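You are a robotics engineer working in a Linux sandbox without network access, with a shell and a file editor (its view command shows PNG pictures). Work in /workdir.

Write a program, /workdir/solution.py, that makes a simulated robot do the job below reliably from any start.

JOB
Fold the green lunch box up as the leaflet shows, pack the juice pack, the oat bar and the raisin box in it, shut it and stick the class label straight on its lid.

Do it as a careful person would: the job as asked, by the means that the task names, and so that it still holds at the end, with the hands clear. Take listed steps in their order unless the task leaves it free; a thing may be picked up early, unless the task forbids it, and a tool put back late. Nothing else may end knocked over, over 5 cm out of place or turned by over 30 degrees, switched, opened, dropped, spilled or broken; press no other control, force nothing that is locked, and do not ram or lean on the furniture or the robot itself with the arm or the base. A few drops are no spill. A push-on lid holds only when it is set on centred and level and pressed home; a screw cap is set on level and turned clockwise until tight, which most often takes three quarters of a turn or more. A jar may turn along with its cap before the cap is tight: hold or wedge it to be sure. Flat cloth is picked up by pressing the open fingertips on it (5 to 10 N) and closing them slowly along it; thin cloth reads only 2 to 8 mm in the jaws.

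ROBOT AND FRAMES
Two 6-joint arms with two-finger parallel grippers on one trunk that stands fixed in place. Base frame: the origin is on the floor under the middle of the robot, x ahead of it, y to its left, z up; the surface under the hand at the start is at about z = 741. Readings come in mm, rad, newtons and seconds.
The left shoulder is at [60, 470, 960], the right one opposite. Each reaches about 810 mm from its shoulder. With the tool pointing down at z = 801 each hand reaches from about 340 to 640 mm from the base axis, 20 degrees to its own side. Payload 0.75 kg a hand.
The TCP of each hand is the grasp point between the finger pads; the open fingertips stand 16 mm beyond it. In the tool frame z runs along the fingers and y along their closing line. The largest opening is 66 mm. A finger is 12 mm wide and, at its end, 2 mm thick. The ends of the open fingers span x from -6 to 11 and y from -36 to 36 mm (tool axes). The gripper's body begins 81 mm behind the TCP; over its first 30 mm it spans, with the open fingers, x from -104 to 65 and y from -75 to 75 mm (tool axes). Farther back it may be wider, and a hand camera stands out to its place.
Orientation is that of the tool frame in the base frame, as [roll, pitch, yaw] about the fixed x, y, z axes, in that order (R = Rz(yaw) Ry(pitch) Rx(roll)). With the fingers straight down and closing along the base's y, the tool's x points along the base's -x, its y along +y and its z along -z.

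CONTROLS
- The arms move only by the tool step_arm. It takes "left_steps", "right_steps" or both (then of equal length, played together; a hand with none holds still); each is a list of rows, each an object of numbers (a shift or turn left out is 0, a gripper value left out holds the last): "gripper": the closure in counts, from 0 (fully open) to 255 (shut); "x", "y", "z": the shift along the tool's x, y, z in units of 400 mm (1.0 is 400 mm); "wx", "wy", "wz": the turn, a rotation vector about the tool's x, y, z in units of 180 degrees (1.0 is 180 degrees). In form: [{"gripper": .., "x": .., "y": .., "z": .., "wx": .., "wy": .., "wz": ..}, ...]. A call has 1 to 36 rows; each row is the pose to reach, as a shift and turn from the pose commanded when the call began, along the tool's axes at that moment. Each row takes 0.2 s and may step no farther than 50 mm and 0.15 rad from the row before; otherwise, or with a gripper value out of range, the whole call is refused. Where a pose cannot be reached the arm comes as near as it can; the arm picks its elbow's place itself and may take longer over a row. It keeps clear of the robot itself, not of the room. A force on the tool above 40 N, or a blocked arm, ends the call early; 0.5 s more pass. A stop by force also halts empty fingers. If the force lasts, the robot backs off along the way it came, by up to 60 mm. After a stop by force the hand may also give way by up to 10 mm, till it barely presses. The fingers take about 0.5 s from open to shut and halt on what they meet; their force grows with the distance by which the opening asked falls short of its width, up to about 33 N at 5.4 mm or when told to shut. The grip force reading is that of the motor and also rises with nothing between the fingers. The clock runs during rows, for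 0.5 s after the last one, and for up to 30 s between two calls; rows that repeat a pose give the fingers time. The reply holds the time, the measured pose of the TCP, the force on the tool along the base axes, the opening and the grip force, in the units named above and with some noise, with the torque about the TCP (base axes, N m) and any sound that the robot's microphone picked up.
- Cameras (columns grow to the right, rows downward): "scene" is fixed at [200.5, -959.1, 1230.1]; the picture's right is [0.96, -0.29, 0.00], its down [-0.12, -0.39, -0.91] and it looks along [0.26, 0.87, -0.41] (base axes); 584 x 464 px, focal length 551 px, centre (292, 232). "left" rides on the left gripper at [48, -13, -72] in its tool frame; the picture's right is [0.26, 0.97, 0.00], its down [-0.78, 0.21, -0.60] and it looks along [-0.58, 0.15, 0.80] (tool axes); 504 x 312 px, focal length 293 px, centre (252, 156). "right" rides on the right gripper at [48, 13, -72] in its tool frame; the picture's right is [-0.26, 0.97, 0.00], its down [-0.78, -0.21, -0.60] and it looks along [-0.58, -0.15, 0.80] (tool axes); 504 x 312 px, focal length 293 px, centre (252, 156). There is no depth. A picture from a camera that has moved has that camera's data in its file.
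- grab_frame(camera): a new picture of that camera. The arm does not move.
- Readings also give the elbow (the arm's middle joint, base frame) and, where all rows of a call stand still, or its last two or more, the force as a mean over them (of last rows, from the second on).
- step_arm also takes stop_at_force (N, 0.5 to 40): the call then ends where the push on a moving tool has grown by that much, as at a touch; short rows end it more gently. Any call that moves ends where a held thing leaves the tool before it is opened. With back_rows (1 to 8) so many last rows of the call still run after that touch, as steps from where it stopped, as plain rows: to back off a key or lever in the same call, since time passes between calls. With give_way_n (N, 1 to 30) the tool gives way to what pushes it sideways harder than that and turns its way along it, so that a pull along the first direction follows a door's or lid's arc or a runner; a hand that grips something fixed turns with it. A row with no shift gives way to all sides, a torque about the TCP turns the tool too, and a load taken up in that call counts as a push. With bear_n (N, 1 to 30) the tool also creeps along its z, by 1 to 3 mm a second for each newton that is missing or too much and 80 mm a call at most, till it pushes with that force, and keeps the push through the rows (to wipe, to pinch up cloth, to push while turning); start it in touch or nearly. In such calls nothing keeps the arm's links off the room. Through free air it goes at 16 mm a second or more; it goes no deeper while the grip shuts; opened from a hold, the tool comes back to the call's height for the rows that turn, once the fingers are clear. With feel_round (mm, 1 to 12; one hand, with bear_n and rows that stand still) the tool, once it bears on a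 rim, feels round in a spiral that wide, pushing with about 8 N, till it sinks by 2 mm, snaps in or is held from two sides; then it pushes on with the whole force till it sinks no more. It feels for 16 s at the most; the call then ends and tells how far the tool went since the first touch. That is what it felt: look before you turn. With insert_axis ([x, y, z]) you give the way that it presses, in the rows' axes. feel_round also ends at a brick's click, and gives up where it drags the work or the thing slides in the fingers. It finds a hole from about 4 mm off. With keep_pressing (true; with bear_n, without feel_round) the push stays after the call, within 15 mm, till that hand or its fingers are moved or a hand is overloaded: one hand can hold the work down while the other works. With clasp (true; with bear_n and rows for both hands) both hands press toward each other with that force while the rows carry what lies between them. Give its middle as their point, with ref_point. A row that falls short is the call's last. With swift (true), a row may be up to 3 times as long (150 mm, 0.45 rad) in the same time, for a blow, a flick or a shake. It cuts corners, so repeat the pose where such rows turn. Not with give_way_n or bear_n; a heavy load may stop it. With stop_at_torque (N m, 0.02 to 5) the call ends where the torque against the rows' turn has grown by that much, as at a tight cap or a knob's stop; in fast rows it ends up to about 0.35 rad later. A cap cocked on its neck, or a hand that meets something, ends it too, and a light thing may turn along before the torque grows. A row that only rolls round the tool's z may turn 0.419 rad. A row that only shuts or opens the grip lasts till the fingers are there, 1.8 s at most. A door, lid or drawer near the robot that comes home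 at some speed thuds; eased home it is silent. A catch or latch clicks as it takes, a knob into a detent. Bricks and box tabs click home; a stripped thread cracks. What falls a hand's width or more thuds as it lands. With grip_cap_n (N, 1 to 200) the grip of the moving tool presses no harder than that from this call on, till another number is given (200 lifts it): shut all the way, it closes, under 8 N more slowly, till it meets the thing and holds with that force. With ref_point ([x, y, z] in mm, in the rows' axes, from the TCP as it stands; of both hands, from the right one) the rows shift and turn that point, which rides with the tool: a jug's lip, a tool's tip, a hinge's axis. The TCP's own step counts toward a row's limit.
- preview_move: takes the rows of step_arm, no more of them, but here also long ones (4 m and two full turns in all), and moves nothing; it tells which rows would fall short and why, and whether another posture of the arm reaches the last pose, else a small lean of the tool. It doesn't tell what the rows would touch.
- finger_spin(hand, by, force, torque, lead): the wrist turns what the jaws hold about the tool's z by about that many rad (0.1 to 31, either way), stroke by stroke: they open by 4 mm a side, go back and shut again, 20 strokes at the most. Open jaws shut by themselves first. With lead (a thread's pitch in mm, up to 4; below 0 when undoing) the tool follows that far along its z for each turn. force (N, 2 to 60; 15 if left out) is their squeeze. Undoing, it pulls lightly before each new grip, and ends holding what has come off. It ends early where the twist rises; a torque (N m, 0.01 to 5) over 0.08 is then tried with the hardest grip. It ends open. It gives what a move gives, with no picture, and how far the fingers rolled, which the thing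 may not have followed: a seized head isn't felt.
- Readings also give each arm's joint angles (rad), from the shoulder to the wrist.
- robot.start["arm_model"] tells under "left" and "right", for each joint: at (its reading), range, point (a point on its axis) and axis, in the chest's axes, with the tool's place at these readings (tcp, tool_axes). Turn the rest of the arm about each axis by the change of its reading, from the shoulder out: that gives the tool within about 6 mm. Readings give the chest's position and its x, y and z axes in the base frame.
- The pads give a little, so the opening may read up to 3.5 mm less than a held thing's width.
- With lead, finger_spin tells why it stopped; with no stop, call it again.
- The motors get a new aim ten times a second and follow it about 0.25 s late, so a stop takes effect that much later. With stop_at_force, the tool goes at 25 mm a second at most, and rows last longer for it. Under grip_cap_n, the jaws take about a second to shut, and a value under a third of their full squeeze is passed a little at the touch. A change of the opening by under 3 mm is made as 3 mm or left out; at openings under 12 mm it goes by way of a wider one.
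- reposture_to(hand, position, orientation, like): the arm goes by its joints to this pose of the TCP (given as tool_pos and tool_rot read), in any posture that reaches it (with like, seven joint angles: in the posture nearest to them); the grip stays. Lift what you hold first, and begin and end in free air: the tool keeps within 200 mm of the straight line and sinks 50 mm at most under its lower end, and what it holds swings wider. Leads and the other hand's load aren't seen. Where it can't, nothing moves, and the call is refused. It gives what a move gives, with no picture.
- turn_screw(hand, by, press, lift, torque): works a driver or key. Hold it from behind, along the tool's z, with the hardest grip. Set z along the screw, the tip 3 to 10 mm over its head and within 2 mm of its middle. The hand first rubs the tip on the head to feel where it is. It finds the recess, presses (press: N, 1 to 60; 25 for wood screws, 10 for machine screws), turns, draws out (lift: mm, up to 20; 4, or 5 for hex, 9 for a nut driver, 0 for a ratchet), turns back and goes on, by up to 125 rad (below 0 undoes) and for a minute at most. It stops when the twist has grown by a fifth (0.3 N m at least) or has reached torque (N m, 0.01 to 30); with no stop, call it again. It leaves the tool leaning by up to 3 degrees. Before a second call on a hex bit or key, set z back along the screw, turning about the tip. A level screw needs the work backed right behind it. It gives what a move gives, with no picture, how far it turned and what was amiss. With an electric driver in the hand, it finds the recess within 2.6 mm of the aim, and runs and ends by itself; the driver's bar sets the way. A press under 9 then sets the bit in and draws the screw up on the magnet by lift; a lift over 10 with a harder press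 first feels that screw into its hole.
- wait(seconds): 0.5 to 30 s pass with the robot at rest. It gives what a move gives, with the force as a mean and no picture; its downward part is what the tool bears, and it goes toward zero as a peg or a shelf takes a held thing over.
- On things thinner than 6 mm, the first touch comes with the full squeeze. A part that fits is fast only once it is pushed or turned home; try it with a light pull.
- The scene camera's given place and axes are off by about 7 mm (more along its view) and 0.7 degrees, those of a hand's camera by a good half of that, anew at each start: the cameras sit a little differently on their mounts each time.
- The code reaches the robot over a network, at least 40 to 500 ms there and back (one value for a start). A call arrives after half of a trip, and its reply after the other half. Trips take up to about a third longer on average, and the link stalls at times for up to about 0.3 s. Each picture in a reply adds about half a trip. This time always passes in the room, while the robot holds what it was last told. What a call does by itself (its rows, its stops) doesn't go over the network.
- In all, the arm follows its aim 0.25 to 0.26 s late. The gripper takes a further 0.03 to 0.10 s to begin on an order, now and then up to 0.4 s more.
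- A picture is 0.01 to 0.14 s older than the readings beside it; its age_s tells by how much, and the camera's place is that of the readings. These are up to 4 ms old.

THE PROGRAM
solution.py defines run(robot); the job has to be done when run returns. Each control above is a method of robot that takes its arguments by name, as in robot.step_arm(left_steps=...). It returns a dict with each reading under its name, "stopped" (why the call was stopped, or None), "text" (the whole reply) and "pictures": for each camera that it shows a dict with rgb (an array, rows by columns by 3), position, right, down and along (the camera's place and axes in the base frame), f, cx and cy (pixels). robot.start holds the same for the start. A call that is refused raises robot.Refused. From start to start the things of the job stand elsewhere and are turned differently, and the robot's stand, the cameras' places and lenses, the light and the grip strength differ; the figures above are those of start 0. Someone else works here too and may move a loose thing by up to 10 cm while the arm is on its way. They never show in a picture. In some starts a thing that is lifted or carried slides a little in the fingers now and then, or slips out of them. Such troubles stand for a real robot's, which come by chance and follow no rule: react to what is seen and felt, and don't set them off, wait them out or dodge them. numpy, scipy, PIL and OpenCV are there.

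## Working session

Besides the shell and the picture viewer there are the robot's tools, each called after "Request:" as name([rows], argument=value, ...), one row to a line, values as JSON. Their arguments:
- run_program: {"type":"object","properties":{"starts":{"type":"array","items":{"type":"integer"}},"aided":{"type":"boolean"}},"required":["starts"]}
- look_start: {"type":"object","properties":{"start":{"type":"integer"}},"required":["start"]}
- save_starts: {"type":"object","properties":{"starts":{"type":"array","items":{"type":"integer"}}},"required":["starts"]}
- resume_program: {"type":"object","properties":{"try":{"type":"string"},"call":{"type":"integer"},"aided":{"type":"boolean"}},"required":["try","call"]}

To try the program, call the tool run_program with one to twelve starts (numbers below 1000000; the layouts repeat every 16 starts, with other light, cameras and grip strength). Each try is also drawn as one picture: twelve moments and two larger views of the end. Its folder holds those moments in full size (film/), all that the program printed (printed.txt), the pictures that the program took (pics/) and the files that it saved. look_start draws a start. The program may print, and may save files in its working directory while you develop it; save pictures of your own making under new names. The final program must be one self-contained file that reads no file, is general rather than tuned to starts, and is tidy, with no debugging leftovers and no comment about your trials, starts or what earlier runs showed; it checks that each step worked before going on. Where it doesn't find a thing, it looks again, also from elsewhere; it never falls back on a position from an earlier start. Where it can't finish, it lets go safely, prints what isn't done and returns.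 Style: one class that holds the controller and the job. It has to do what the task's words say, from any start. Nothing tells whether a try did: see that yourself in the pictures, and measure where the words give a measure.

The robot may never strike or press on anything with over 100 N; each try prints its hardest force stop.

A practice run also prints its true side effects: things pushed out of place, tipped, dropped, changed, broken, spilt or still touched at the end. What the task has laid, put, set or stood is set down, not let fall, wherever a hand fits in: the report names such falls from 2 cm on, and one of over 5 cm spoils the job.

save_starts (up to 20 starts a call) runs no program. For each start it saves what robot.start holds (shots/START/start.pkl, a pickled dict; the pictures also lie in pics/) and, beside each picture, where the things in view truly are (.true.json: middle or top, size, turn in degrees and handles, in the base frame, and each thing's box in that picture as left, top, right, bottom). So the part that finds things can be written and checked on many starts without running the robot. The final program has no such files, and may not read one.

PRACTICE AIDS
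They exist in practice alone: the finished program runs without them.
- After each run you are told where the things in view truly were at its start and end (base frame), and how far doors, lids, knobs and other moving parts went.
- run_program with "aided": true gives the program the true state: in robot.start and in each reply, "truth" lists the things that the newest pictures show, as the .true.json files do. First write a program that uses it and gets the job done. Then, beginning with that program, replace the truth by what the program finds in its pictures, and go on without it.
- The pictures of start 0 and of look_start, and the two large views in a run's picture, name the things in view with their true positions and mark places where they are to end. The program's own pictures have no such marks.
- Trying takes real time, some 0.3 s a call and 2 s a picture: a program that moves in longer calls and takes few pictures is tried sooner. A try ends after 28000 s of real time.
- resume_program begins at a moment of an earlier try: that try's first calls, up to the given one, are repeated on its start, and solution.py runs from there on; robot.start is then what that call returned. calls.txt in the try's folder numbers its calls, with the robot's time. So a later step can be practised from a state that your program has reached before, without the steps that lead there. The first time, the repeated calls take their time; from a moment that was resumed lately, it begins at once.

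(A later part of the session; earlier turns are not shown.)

View /tmp/m.png

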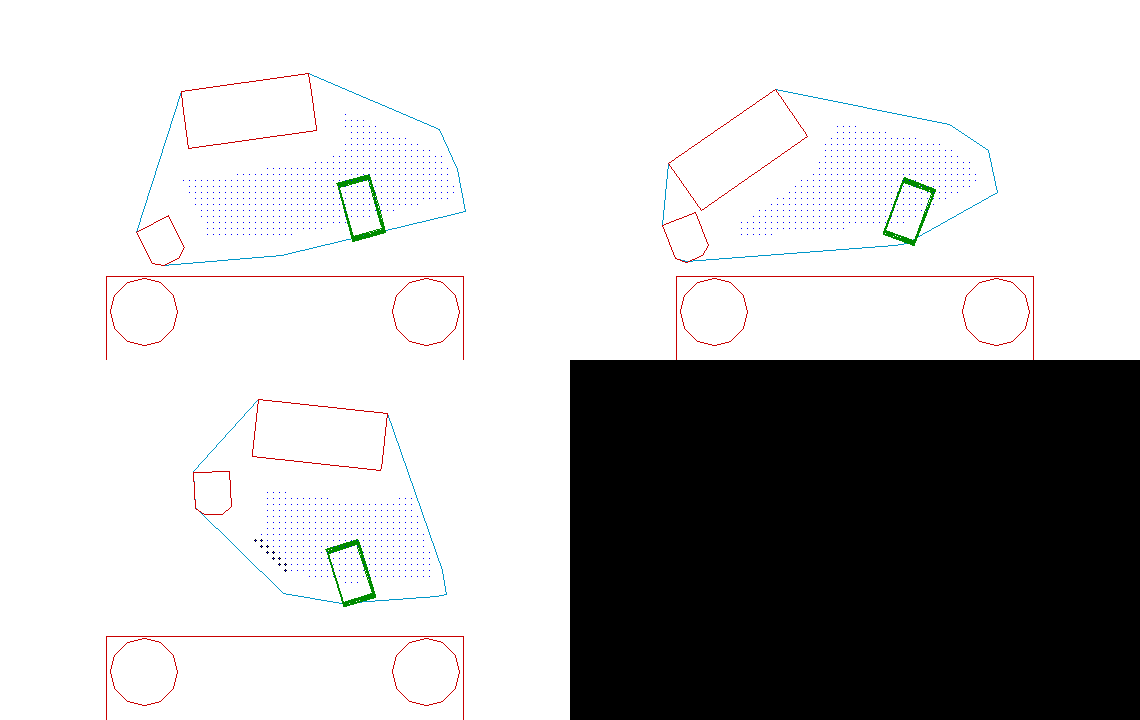

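```bash
cd /workdir/dev; grep -n "^SHUT" src/*; cat > _e.py <<'E'
from ed import *
rep('''        strokes = [stroke._replace(moving=self.panels) for stroke in self.paired(self.label_pairs())]
        rooms = [self.room_for(stroke, footings[free] @ inv(self.footing()), distance) for stroke in strokes]
        yaws = [yaw for yaw, room in zip(places[free, 2], zip(*rooms)) if max(room) > 0.08]
        return [yaw for yaw, count in Counter(yaws).items() if count > 3]''','''        moves, state = footings[free] @ inv(self.footing()), self.state
        self.state = self.bent(SHUT)
        rooms = [self.room_for(stroke, moves, distance) for stroke in self.paired(self.label_pairs())]
        self.state = state
        yaws = [yaw for yaw, *room in zip(places[free, 2], *rooms) if max(room, default=0) > 0.06]
        return [yaw for yaw, count in Counter(yaws).items() if count > 1]''')
E
python3 _e.py; cat > /tmp/t1.py <<'E'
exec(open('/workdir/dev/core.py').read())
import re
for d in sorted(glob.glob('/workdir/runs/148_*')+glob.glob('/workdir/runs/13[5-9]_*')+glob.glob('/workdir/runs/14[01]_*')):
    try:
        out=open(d+'/out.txt').read(); m=re.findall(r'DO (\d+) t\d+ shut lid.*',out)
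        if not m: continue
        j=Replay(d.split('/')[-1]).at('s'+m[-1]); j.build_robot(); t=time.time(); y=j.yaws_for_label()
        tail=re.findall(r'DO \d+ t\d+ (\w+) \w+',out[out.index('shut lid'):])
        print(d.split('/')[-1],'yaw %3.0f'%(j.state[YAW]%180),''.join('#' if a in y else '.' for a in ANY_YAW),j.is_turned_for(Stroke('',0,0,0,yaws=y or ANY_YAW),j.footing()),'%.1fs'%(time.time()-t),*tail,'no room to stick' in out)
    except Exception as e: print(d,repr(e)[:60])
E
python3 /tmp/t1.py
```

```text
src/00_head.py:181:SHUT = {'lid': 90, 'flap': 90}
135_start4 yaw  39 #.################ True 3.0s fold shut False
136_start4 yaw  32 #.################ True 2.9s False
137_start21 yaw 105 ################## True 2.7s take stick press False
137_start45 yaw  80 ##..############## True 2.9s drag take stick press False
137_start48 yaw  15 ################## True 3.7s drag take stick press False
137_start49 yaw 159 .....############# True 1.8s drag take stick press True
137_start50 yaw  93 ################## True 1.7s take stick press False
139_start40 yaw  71 ################## True 5.3s take stick press False
140_start46 yaw   2 ################## True 4.0s drag take stick press False
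140_start51 yaw  30 .....############# False 1.8s drag drag take stick press False
140_start53 yaw  99 ################## True 5.5s take stick press False
140_start54 yaw  15 ################## True 5.4s drag take stick press False
140_start55 yaw  76 ################## True 2.5s drag take stick press False
140_start56 yaw   2 ################## True 3.0s take stick press False
140_start57 yaw  24 ################## True 2.3s drag take stick press False
141_start58 yaw  15 ################## True 5.1s take stick press False
141_start59 yaw  85 .....############# True 2.4s drag take stick press False
141_start61 yaw  30 ################## True 3.1s drag take stick press False
141_start62 yaw  41 ################## True 4.1s drag take stick press False
141_start63 yaw  92 ################## True 5.5s take stick press False
141_start64 yaw  30 ################## True 3.7s drag take stick drag press False
141_start65 yaw  79 .....############# True 1.6s drag take stick press False
141_start66 yaw  22 ################## True 5.3s drag take stick press False
141_start68 yaw  22 ################## True 3.0s drag take stick press False
148_start78 yaw 174 ################## True 3.8s drag take stick press False
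148_start79 yaw  60 ################## True 5.5s drag take stick press False
148_start80 yaw  24 ################## True 3.8s drag take stick press False
148_start81 yaw  10 .....############# False 1.9s drag take stick press False
148_start83 yaw  14 .....############# False 1.8s drag take stick press True
148_start84 yaw  15 #.################ True 2.9s drag take stick press False
148_start85 yaw  77 ################## True 4.3s drag take stick press False
148_start86 yaw   5 ################## True 5.4s take stick press False
148_start87 yaw  26 ################## True 2.5s drag take stick press False
```

```bash
cd /workdir/dev; cat > /tmp/t1.py <<'E'
exec(open('/workdir/dev/core.py').read())
import re
for name in ('137_start49','148_start81','140_start51','148_start83'):
    out=open(f'/workdir/runs/{name}/out.txt').read()
    print(name,re.findall(r'way \(.*|DO.*stick label.*',out))
    for pat in ('shut lid','take label'):
        j=Replay(name).at('s'+re.findall(r'DO (\d+) t\d+ '+pat,out)[-1]); j.build_robot(); j.label_across=False
        W=list(itertools.product(HANDS, (0, 25, -25, 45, -45, 60, -60, 66, -66, 72, -72), (1, -1)))
        f=j.things['feeder'].pose; y=j.yaws_for_label()
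        print('  ',f[:3,3],round(bearing(f[:,0])),[w[1:] for w in W if j.choose(j.peeling(*w)._replace(moving=j.panels))],''.join('#' if a in y else '.' for a in ANY_YAW))
E
python3 /tmp/t1.py
```

```text
137_start49 ["way ('left', -66, 1)", 'DO 929 t1868 stick label on l 38 0 @375 146 -24 r452/22']
   [275.04 549.96 807.25] -69 [(-66, 1), (-66, -1), (-72, 1), (-72, -1)] .....#############
   [274.78 549.85 807.68] -69 [(-66, 1), (-66, -1), (-72, 1), (-72, -1)] .....#############
148_start81 ["way ('left', -66, 1)", 'DO 813 t1480 stick label on l 28 0 @463 152 -169 r513/-131']
   [275.15 549.15 818.99] -69 [(-66, 1), (-66, -1), (-72, 1), (-72, -1)] .....#############
   [274.88 551.72 821.84] -69 [(-66, 1), (-66, -1), (-72, 1), (-72, -1)] .....#############
140_start51 ["way ('left', -66, 1)", 'DO 839 t1624 stick label on l 28 0 @481 324 -120 r446/-100']
   [262.89 395.18 807.31] -62 [(-60, -1), (-66, 1), (-66, -1), (-72, 1), (-72, -1)] .....#############
   [262.45 394.95 806.68] -62 [(-60, -1), (-66, 1), (-66, -1), (-72, 1), (-72, -1)] ##################
148_start83 ["way ('left', -60, -1)", 'DO 852 t1771 stick label on l 28 0 @361 55 14 r513/68']
   [262.8  396.14 812.11] -62 [(-60, -1), (-66, 1), (-66, -1), (-72, 1), (-72, -1)] .....#############
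   [263.03 395.7  811.78] -62 [(-60, -1), (-66, 1), (-66, -1), (-72, 1), (-72, -1)] .....#############
```

```bash
cd /workdir/dev; cat > _e.py <<'E'
from ed import *
rep("near one of its yaws, either way round.\nANY_YAW = range(0, 180, 10)","near one of its yaws.\nANY_YAW = range(0, 360, 10)")
rep("stroke.yaws), 180)).min(-1) < 6","stroke.yaws))).min(-1) < 6")
E
python3 _e.py; cat > /tmp/t1.py <<'E'
exec(open('/workdir/dev/core.py').read())
import re
for d in sorted(glob.glob('/workdir/runs/148_*')+glob.glob('/workdir/runs/137_*')+glob.glob('/workdir/runs/140_*51')+glob.glob('/workdir/runs/141_*[59]')):
    try:
        out=open(d+'/out.txt').read(); m=re.findall(r'DO (\d+) t\d+ shut lid.*',out)
        if not m: continue
        j=Replay(d.split('/')[-1]).at('s'+m[-1]); j.build_robot(); t=time.time(); y=j.yaws_for_label()
        tail=re.findall(r'DO \d+ t\d+ (\w+) \w+',out[out.index('shut lid'):])
        print(d.split('/')[-1],m[-1],'yaw %3.0f'%(j.state[YAW]%360),''.join('#' if a in y else '.' for a in ANY_YAW),j.is_turned_for(Stroke('',0,0,0,yaws=y or ANY_YAW),j.footing()),'%.1fs'%(time.time()-t),'no room to stick' in out)
    except Exception as e: print(d,repr(e)[:60])
E
python3 /tmp/t1.py
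```

```text
137_start21 560 yaw 105 #################################### True 2.9s False
137_start45 710 yaw  80 ##..################################ True 2.9s False
137_start48 694 yaw 195 #################################### True 3.9s False
137_start49 805 yaw 339 .....#####################.......... False 2.0s True
137_start50 758 yaw  93 #################################### True 2.0s False
140_start51 699 yaw 210 .....#######################........ True 2.0s False
141_start59 693 yaw 265 .....################..##..#######.. True 2.3s False
141_start65 747 yaw 259 .....#####################.......... False 1.6s False
148_start78 696 yaw 174 #################################### True 4.0s False
148_start79 1102 yaw 240 #################################### True 5.9s False
148_start80 633 yaw 204 #################################### True 4.0s False
148_start81 718 yaw 190 .....######################......... True 1.9s False
148_start83 737 yaw  14 .....#######################........ False 1.9s True
148_start84 679 yaw  15 #.################################## True 3.0s False
148_start85 752 yaw 257 #################################### True 4.8s False
148_start86 582 yaw 185 #################################### True 6.5s False
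148_start87 805 yaw 206 #################################### True 2.7s False
```

```bash
cd /workdir/dev; echo "def test(j): j.run()" | python3 build.py 148_start83 s737
```

```text
resume 148_start83 737
```

Request:
resume_program(try="148_start83", call=737, aided=true)

```text
start 83: the program ran to its end; ended at 1852 s after 142 calls; force stops 0; side effects: none; picture: runs/156_start83/film.png
truly, at the start (base frame, mm): green lunch box middle [354.0, -8.0, 741.0], turned -39.0 degrees; juice pack middle [376.0, -325.0, 755.0], turned 147.0 degrees; green lunch box inside top [357.0, -5.0, 743.0], turned -39.0 degrees; oat bar middle [660.0, -250.0, 748.0], turned 114.0 degrees; raisin box middle [551.0, -313.0, 749.0], turned 36.0 degrees; green lunch box right front ear middle [396.0, -146.0, 741.0], turned to -0.0 degrees (shut 90.0, open 0.0); green lunch box front wall middle [303.0, -73.0, 741.0], turned to 0.0 degrees (shut 90.0, open 0.0); green lunch box right outer wall middle [454.0, -88.0, 741.0], turned to -0.0 degrees (shut 90.0, open 0.0); green lunch box right wall top middle [479.0, -108.0, 741.0], turned to 0.0 degrees (shut 90.0, open 0.0); green lunch box right inner wall middle [504.0, -128.0, 741.0], turned to 0.0 degrees (shut 90.0, open 0.0); green lunch box left outer wall middle [255.0, 72.0, 741.0], turned to -0.0 degrees (shut 90.0, open 0.0); green lunch box left wall top middle [230.0, 92.0, 741.0], turned to 0.0 degrees (shut 90.0, open 0.0); green lunch box left back ear middle [313.0, 130.0, 741.0], turned to 0.0 degrees (shut 90.0, open 0.0); green lunch box left inner wall middle [205.0, 112.0, 741.0], turned to 0.0 degrees (shut 90.0, open 0.0); green lunch box left front ear middle [211.0, 3.0,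 741.0], turned to -0.0 degrees (shut 90.0, open 0.0); green lunch box back wall middle [406.0, 57.0, 741.0], turned to -0.0 degrees (shut 90.0, open 0.0)
truly, at the end (base frame, mm): class label middle [383.0, 103.0, 798.0], turned 111.0 degrees; label feeder middle [301.0, 414.0, 777.0], turned -63.0 degrees; green lunch box back wall middle [337.0, 142.0, 770.0], turned to 91.0 degrees (shut 90.0, open 0.0); green lunch box right wall top middle [446.0, 129.0, 799.0], turned to 86.6 degrees (shut 90.0, open 0.0); green lunch box lid middle [357.0, 93.0, 797.0], turned to 91.5 degrees (shut 90.0, open 0.0)
truly, parts that move: green lunch box right front ear turns from 90 (shut) to 0 (open) degrees: -0 at the start, -15.9 to 137.7 on the way, 89.5 at the end; green lunch box front wall turns from 90 (shut) to 0 (open) degrees: 0 at the start, 0 to 142.7 on the way, 89.4 at the end; green lunch box right outer wall turns from 90 (shut) to 0 (open) degrees: -0 at the start, -4.5 to 91.8 on the way, 89.5 at the end; green lunch box right wall top turns from 90 (shut) to 0 (open) degrees: 0 at the start, -0.5 to 87.9 on the way, 86.6 at the end; green lunch box right inner wall turns from 90 (shut) to 0 (open) degrees: 0 at the start, 0 to 119.7 on the way, 92.7 at the end; green lunch box left outer wall turns from 90 (shut) to 0 (open) degrees: -0 at the start, -0 to 92.1 on the way, 89.6 at the end; green lunch box left wall top turns from 90 (shut) to 0 (open) degrees: 0 at the start, 0 to 94.3 on the way, 83.6 at the end; green lunch box left back ear turns from 90 (shut) to 0 (open) degrees: 0 at the start, -2 to 128.7 on the way, 89.5 at the end
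```

```bash
cd /workdir; ls runs | tail -1; grep -v ^obs runs/156_start83/out.txt | cut -c1-200
```

```text
156_start83
DO 737 t1604 haul box r 35 left 1 @398 -258 14 r399/-18
DO 748 t1625 shut lid r 0 0 -1 @418 -260 53 r415/23
  = 791 t1676 w65.9 p0 box -3 4 0 0 fr=89 ba=91 lid=91 fl=88 lfe=90 lbe=90 lo=90 lt=84 li=96 lw=89 rfe=90 rbe=90 ro=90 rt=87 ri=93 rw=89
DO 795 t1704 drag box r 28 45 @416 -261 53 r412/22
Setback in sticking the label on: there is no room to stick the label on
DO 836 t1772 take label l 38 @359 94 22 r481/74
  way ('left', -60, -1)
DO 844 t1797 stick label on l 28 0 @359 94 22 r480/73
The label lies on the lid, 0 degrees from straight.
  items cla [28. -0. 62.] 89 t3;
DO 861 t1825 press label down l 0 0 @358 94 22 r480/74
  items cla [28.  1. 61.] 89 t3;
== MARK end 879 t 1851.6 cpu 25
```

```bash
cd /workdir/dev; cat > /tmp/t1.py <<'E'
exec(open('/workdir/dev/core.py').read())
import re
A=[];B=[]
for d in sorted(glob.glob('/workdir/runs/1[2-5][0-9]_*')):
    try: out=open(d+'/out.txt').read()
    except: continue
    if 'shut lid' not in out: continue
    ju=re.findall(r'jui \[\s*(-?\d+)',out if 'jui' in out else open(glob.glob('/workdir/runs/148_start83/out.txt')[0]).read() if d.endswith('83') else '')
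    if not ju: continue
    ju=float(ju[-1])
    D=re.findall(r'DO \d+ t\d+ (.*?) @(-?\d+) (-?\d+) (-?\d+)',out[out.rindex('shut lid'):])
    for a,b in zip(D,D[1:]):
        if a[0].startswith('drag'):
            _,_,h,p,hd=a[0].split(); p=float(p);hd=float(hd); a=vec(*a[1:]);b=vec(*b[1:]); L=norm((b-a)[:2]); dy=wrap(b[2]-a[2])
            if L<60: continue
            F=polar(1,bearing(b-a)-a[2]-dy/2); cr=lambda P:P[0]*F[1]-P[1]*F[0]
            r=[cr(polar(-p,hd)),cr(polar(33,hd+90)),cr((-ju,0)),cr((0,-10))]
            print(d[-11:],h,p,hd,'L%.0f drift %.0f rate %.1f'%(L,dy,100*dy/L),np.round(r)); A.append(np.array(r)*L/100);B.append(dy)
A=np.array(A);B=np.array(B); c=np.linalg.lstsq(A,B,rcond=None)[0]; print(c*100,np.round(B-A@c))
E
python3 /tmp/t1.py
```

```text
121_start13 r 28.0 0.0 L409 drift -8 rate -2.0 [ -4. -33.  -8.  10.]
121_start18 r 28.0 180.0 L401 drift 14 rate 3.5 [-13. -29.  26.  -9.]
128_start11 r 28.0 225.0 L429 drift 26 rate 6.1 [ -7. -32.  47.  -5.]
128_start26 r 28.0 45.0 L300 drift -25 rate -8.3 [ -2. -33. -39.   6.]
128_start27 r 28.0 135.0 L372 drift -1 rate -0.3 [-21. -22.   3. -10.]
128_start30 r 28.0 45.0 L221 drift -32 rate -14.5 [-22. -21. -53.  -1.]
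128_start31 r 28.0 90.0 L429 drift -3 rate -0.7 [-19. -24. -40.  -7.]
132_start22 l 0.0 90.0 L186 drift -4 rate -2.2 [ -0. -29. -47.  -5.]
132_start34 r 28.0 0.0 L391 drift 17 rate 4.4 [ 24. -17.  45.   5.]
132_start42 r 28.0 90.0 L337 drift 2 rate 0.6 [ 11. -30. -48.   4.]
132_start44 r 28.0 90.0 L353 drift -1 rate -0.3 [  1. -33. -55.   0.]
137_start45 r 0.0 -90.0 L196 drift -1 rate -0.5 [-0.  1. -2. 10.]
137_start48 r 28.0 270.0 L348 drift 2 rate 0.6 [ 15. -28.  46.  -5.]
137_start49 r 28.0 90.0 L329 drift -3 rate -0.9 [-12. -30. -47.  -4.]
140_start46 r 28.0 270.0 L416 drift -7 rate -1.7 [  7. -32.  53.  -2.]
140_start51 r 28.0 225.0 L358 drift 26 rate 7.3 [ -4. -33.  43.  -6.]
140_start51 l 0.0 90.0 L294 drift 4 rate 1.4 [  0.   9.  14. -10.]
140_start54 r 28.0 270.0 L429 drift 2 rate 0.5 [  8. -32.  53.  -3.]
140_start55 l 0.0 90.0 L291 drift -21 rate -7.2 [ 0. 32. 54. -2.]
140_start57 r 28.0 90.0 L250 drift -1 rate -0.4 [ 10. -31. -50.   4.]
141_start59 r 28.0 180.0 L425 drift 19 rate 4.5 [ -2. -33.   4. -10.]
141_start61 r 28.0 45.0 L322 drift -29 rate -9.0 [ -6. -32. -46.   5.]
141_start62 r 28.0 45.0 L264 drift -14 rate -5.3 [  4. -33. -34.   8.]
141_start64 r 28.0 225.0 L288 drift 16 rate 5.6 [  2. -33.  36.  -8.]
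141_start64 r 28.0 135.0 L190 drift 11 rate 5.8 [ 24.  17. -14.  10.]
141_start66 r 28.0 225.0 L412 drift 20 rate 4.9 [ -3. -33.  43.  -6.]
141_start68 r 28.0 90.0 L193 drift -2 rate -1.0 [ 14. -28. -45.   5.]
144_start73 r 28.0 180.0 L264 drift 4 rate 1.5 [  4. -33.  -7. -10.]
148_start78 r 28.0 270.0 L432 drift 2 rate 0.5 [  3. -33.  56.  -1.]
148_start79 r 28.0 180.0 L385 drift 11 rate 2.9 [-11. -30.  21.  -9.]
148_start80 r 28.0 270.0 L316 drift 0 rate 0.0 [ 15. -28.  44.  -5.]
148_start81 l 0.0 -90.0 L114 drift -1 rate -0.9 [  0.   8. -16. -10.]
148_start83 r 28.0 90.0 L312 drift -2 rate -0.6 [  3. -33. -57.   1.]
148_start84 r 28.0 45.0 L234 drift -36 rate -15.4 [-13. -29. -51.   3.]
148_start85 l 28.0 0.0 L162 drift 28 rate 17.3 [  8.  32.  15. -10.]
148_start87 r 28.0 225.0 L397 drift 22 rate 5.5 [ -6. -32.  45.  -5.]
156_start83 r 28.0 45.0 L360 drift -31 rate -8.6 [ -8. -32. -50.   5.]
[ 13.78   1.46   3.08 -39.98] [ 14.   6.  17. -11.  -4. -22.   3.  -4.   8.   9.   7.   7. -16.   3. -20.  17.  -9. -13. -29.   4.   5. -13.  -3.   5.  12.   8.   2.  -6.  -7.   2. -16.  -5.   5. -24.  19.  14. -13.]
```

```bash
cd /workdir; for d in runs/14[018]_*; do [ -f $d/out.txt ] && awk '/shut lid/{s=1} {for(i=1;i<=NF;i++){if($i~/^ba=/)b=$i; if($i~/^lid=/)l=$i}} /DO.*take label/{printf "%s %s; ",b,l}' $d/out.txt; done; echo; cd dev; cat > _e.py <<'E'
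from ed import *
rep('''        """Drags the box along places under the fingertips; it cannot be turned that way."""
        spot = vec(0, 0, LID_TOP) if 'lid' in self.done else vec(0, 30 * (self.angle('back') < 40), CARD)
''','''        """Drags the box along places without turning it, with both fingertips on its floor or on its slightly sunken lid."""
        spot = shift(vec(0, 30 * (self.angle('back') < 40), CARD))
        if 'lid' in self.done:
            spot = shift(LID_TOP * Z) @ turn(X, 2.5)
''')
rep("tip = shift(spot) @ turn(Z, heading) @ frame(-pitch * X","tip = spot @ turn(Z, heading) @ frame(-pitch * X")
E
python3 _e.py; echo "def test(j): j.run()" | python3 build.py 148_start83 s737
```

```text
ba=91 lid=88; ba=91 lid=91; ba=91 lid=91; ba=91 lid=91; ba=91 lid=91; ba=91 lid=91; ba=91 lid=92; ba=91 lid=90; ba=91 lid=92; ba=91 lid=89; ba=91 lid=89; ba=91 lid=91; ba=91 lid=91; ba=91 lid=89; ba=91 lid=90; ba=91 lid=89; ba=91 lid=89; ba=91 lid=91; ba=91 lid=89; ba=91 lid=91; ba=91 lid=92; ba=91 lid=92; ba=91 lid=88; ba=91 lid=90; ba=91 lid=91; 
resume 148_start83 737
```

Request:
resume_program(try="148_start83", call=737, aided=true)

```text
start 83: the program ran to its end; ended at 1850 s after 137 calls; force stops 0; side effects: none; picture: runs/157_start83/film.png
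truly, at the start (base frame, mm): green lunch box middle [354.0, -8.0, 741.0], turned -39.0 degrees; juice pack middle [376.0, -325.0, 755.0], turned 147.0 degrees; green lunch box inside top [357.0, -5.0, 743.0], turned -39.0 degrees; oat bar middle [660.0, -250.0, 748.0], turned 114.0 degrees; raisin box middle [551.0, -313.0, 749.0], turned 36.0 degrees; green lunch box right front ear middle [396.0, -146.0, 741.0], turned to -0.0 degrees (shut 90.0, open 0.0); green lunch box front wall middle [303.0, -73.0, 741.0], turned to 0.0 degrees (shut 90.0, open 0.0); green lunch box right outer wall middle [454.0, -88.0, 741.0], turned to -0.0 degrees (shut 90.0, open 0.0); green lunch box right wall top middle [479.0, -108.0, 741.0], turned to 0.0 degrees (shut 90.0, open 0.0); green lunch box right inner wall middle [504.0, -128.0, 741.0], turned to 0.0 degrees (shut 90.0, open 0.0); green lunch box left outer wall middle [255.0, 72.0, 741.0], turned to -0.0 degrees (shut 90.0, open 0.0); green lunch box left wall top middle [230.0, 92.0, 741.0], turned to 0.0 degrees (shut 90.0, open 0.0); green lunch box left back ear middle [313.0, 130.0, 741.0], turned to 0.0 degrees (shut 90.0, open 0.0); green lunch box left inner wall middle [205.0, 112.0, 741.0], turned to 0.0 degrees (shut 90.0, open 0.0); green lunch box left front ear middle [211.0, 3.0, 741.0], turned to -0.0 degrees (shut 90.0, open 0.0); green lunch box back wall middle [406.0, 57.0, 741.0], turned to -0.0 degrees (shut 90.0, open 0.0)
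truly, at the end (base frame, mm): class label middle [367.0, 113.0, 799.0], turned 50.0 degrees; label feeder middle [301.0, 414.0, 777.0], turned -63.0 degrees; green lunch box right wall top middle [417.0, 179.0, 799.0], turned to 86.6 degrees (shut 90.0, open 0.0); green lunch box right lid wing middle [411.0, 174.0, 776.0], turned to 88.9 degrees (shut 90.0, open 0.0); green lunch box right outer wall middle [419.0, 182.0, 770.0], turned to 89.5 degrees (shut 90.0, open 0.0); green lunch box right inner wall middle [414.0, 176.0, 771.0], turned to 92.7 degrees (shut 90.0, open 0.0); green lunch box back wall middle [315.0, 139.0, 770.0], turned to 91.1 degrees (shut 90.0, open 0.0); green lunch box lid middle [356.0, 106.0, 797.0], turned to 91.4 degrees (shut 90.0, open 0.0)
truly, parts that move: green lunch box right front ear turns from 90 (shut) to 0 (open) degrees: -0 at the start, -0 to 89.5 on the way, 89.5 at the end; green lunch box front wall turns from 90 (shut) to 0 (open) degrees: 0 at the start, 0 to 89.6 on the way, 89.2 at the end; green lunch box right outer wall turns from 90 (shut) to 0 (open) degrees: -0 at the start, -0 to 89.5 on the way, 89.5 at the end; green lunch box right wall top turns from 90 (shut) to 0 (open) degrees: 0 at the start, 0 to 86.6 on the way, 86.6 at the end; green lunch box right inner wall turns from 90 (shut) to 0 (open) degrees: 0 at the start, 0 to 92.7 on the way, 92.7 at the end; green lunch box left outer wall turns from 90 (shut) to 0 (open) degrees: -0 at the start, -0 to 90 on the way, 89.6 at the end; green lunch box left wall top turns from 90 (shut) to 0 (open) degrees: 0 at the start, 0 to 83.2 on the way, 82.8 at the end; green lunch box left back ear turns from 90 (shut) to 0 (open) degrees: 0 at the start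, 0 to 0 on the way, 0 at the end
```

```bash
cd /workdir; ls runs | tail -1; grep -v ^obs runs/157_start83/out.txt | cut -c1-200
```

```text
157_start83
DO 737 t1604 haul box r 35 left 1 @398 -258 14 r399/-18
DO 748 t1624 shut lid r 0 0 -1 @418 -260 53 r415/23
  ! 772 stopped in row 3 (right hand): the held thing left the tool
  ! 776 stopped in row 3 (right hand): the held thing left the tool
  ! 781 stopped in row 2 (right hand): the held thing left the tool
  = 799 t1692 w65.9 p0 box -3 3 0 0 fr=89 ba=91 lid=89 fl=90 lfe=90 lbe=90 lo=90 lt=83 li=96 lw=89 rfe=90 rbe=89 ro=90 rt=87 ri=93 rw=89
DO 803 t1731 drag box r 28 45 @416 -260 53 r413/23
DO 832 t1773 take label l 38 @355 110 52 r466/103
  way ('left', -60, -1)
DO 840 t1794 stick label on l 38 0 @354 110 51 r465/102
The label lies on the lid, 1 degrees from straight.
  items cla [13. -3. 62.] -1 t3;
DO 856 t1824 press label down l 0 0 @355 110 51 r465/102
  items cla [13. -3. 62.] -1 t3;
== MARK end 874 t 1849.5 cpu 37
```

```bash
cd /workdir/dev; cp -r src src_v12; python3 final.py; wc ../solution.py; awk 'length>130' ../solution.py; python3 -m pyflakes ../solution.py 2>&1 | head; grep -n "truth\|CKPT\|open(\|pickle" ../solution.py; tail -5 ../solution.py
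```

```text
  2450  15419 134321 ../solution.py
python3.13: No module named pyflakes
            print('Not done:', what)


def run(robot):
    LunchBoxJob(robot).run()
```

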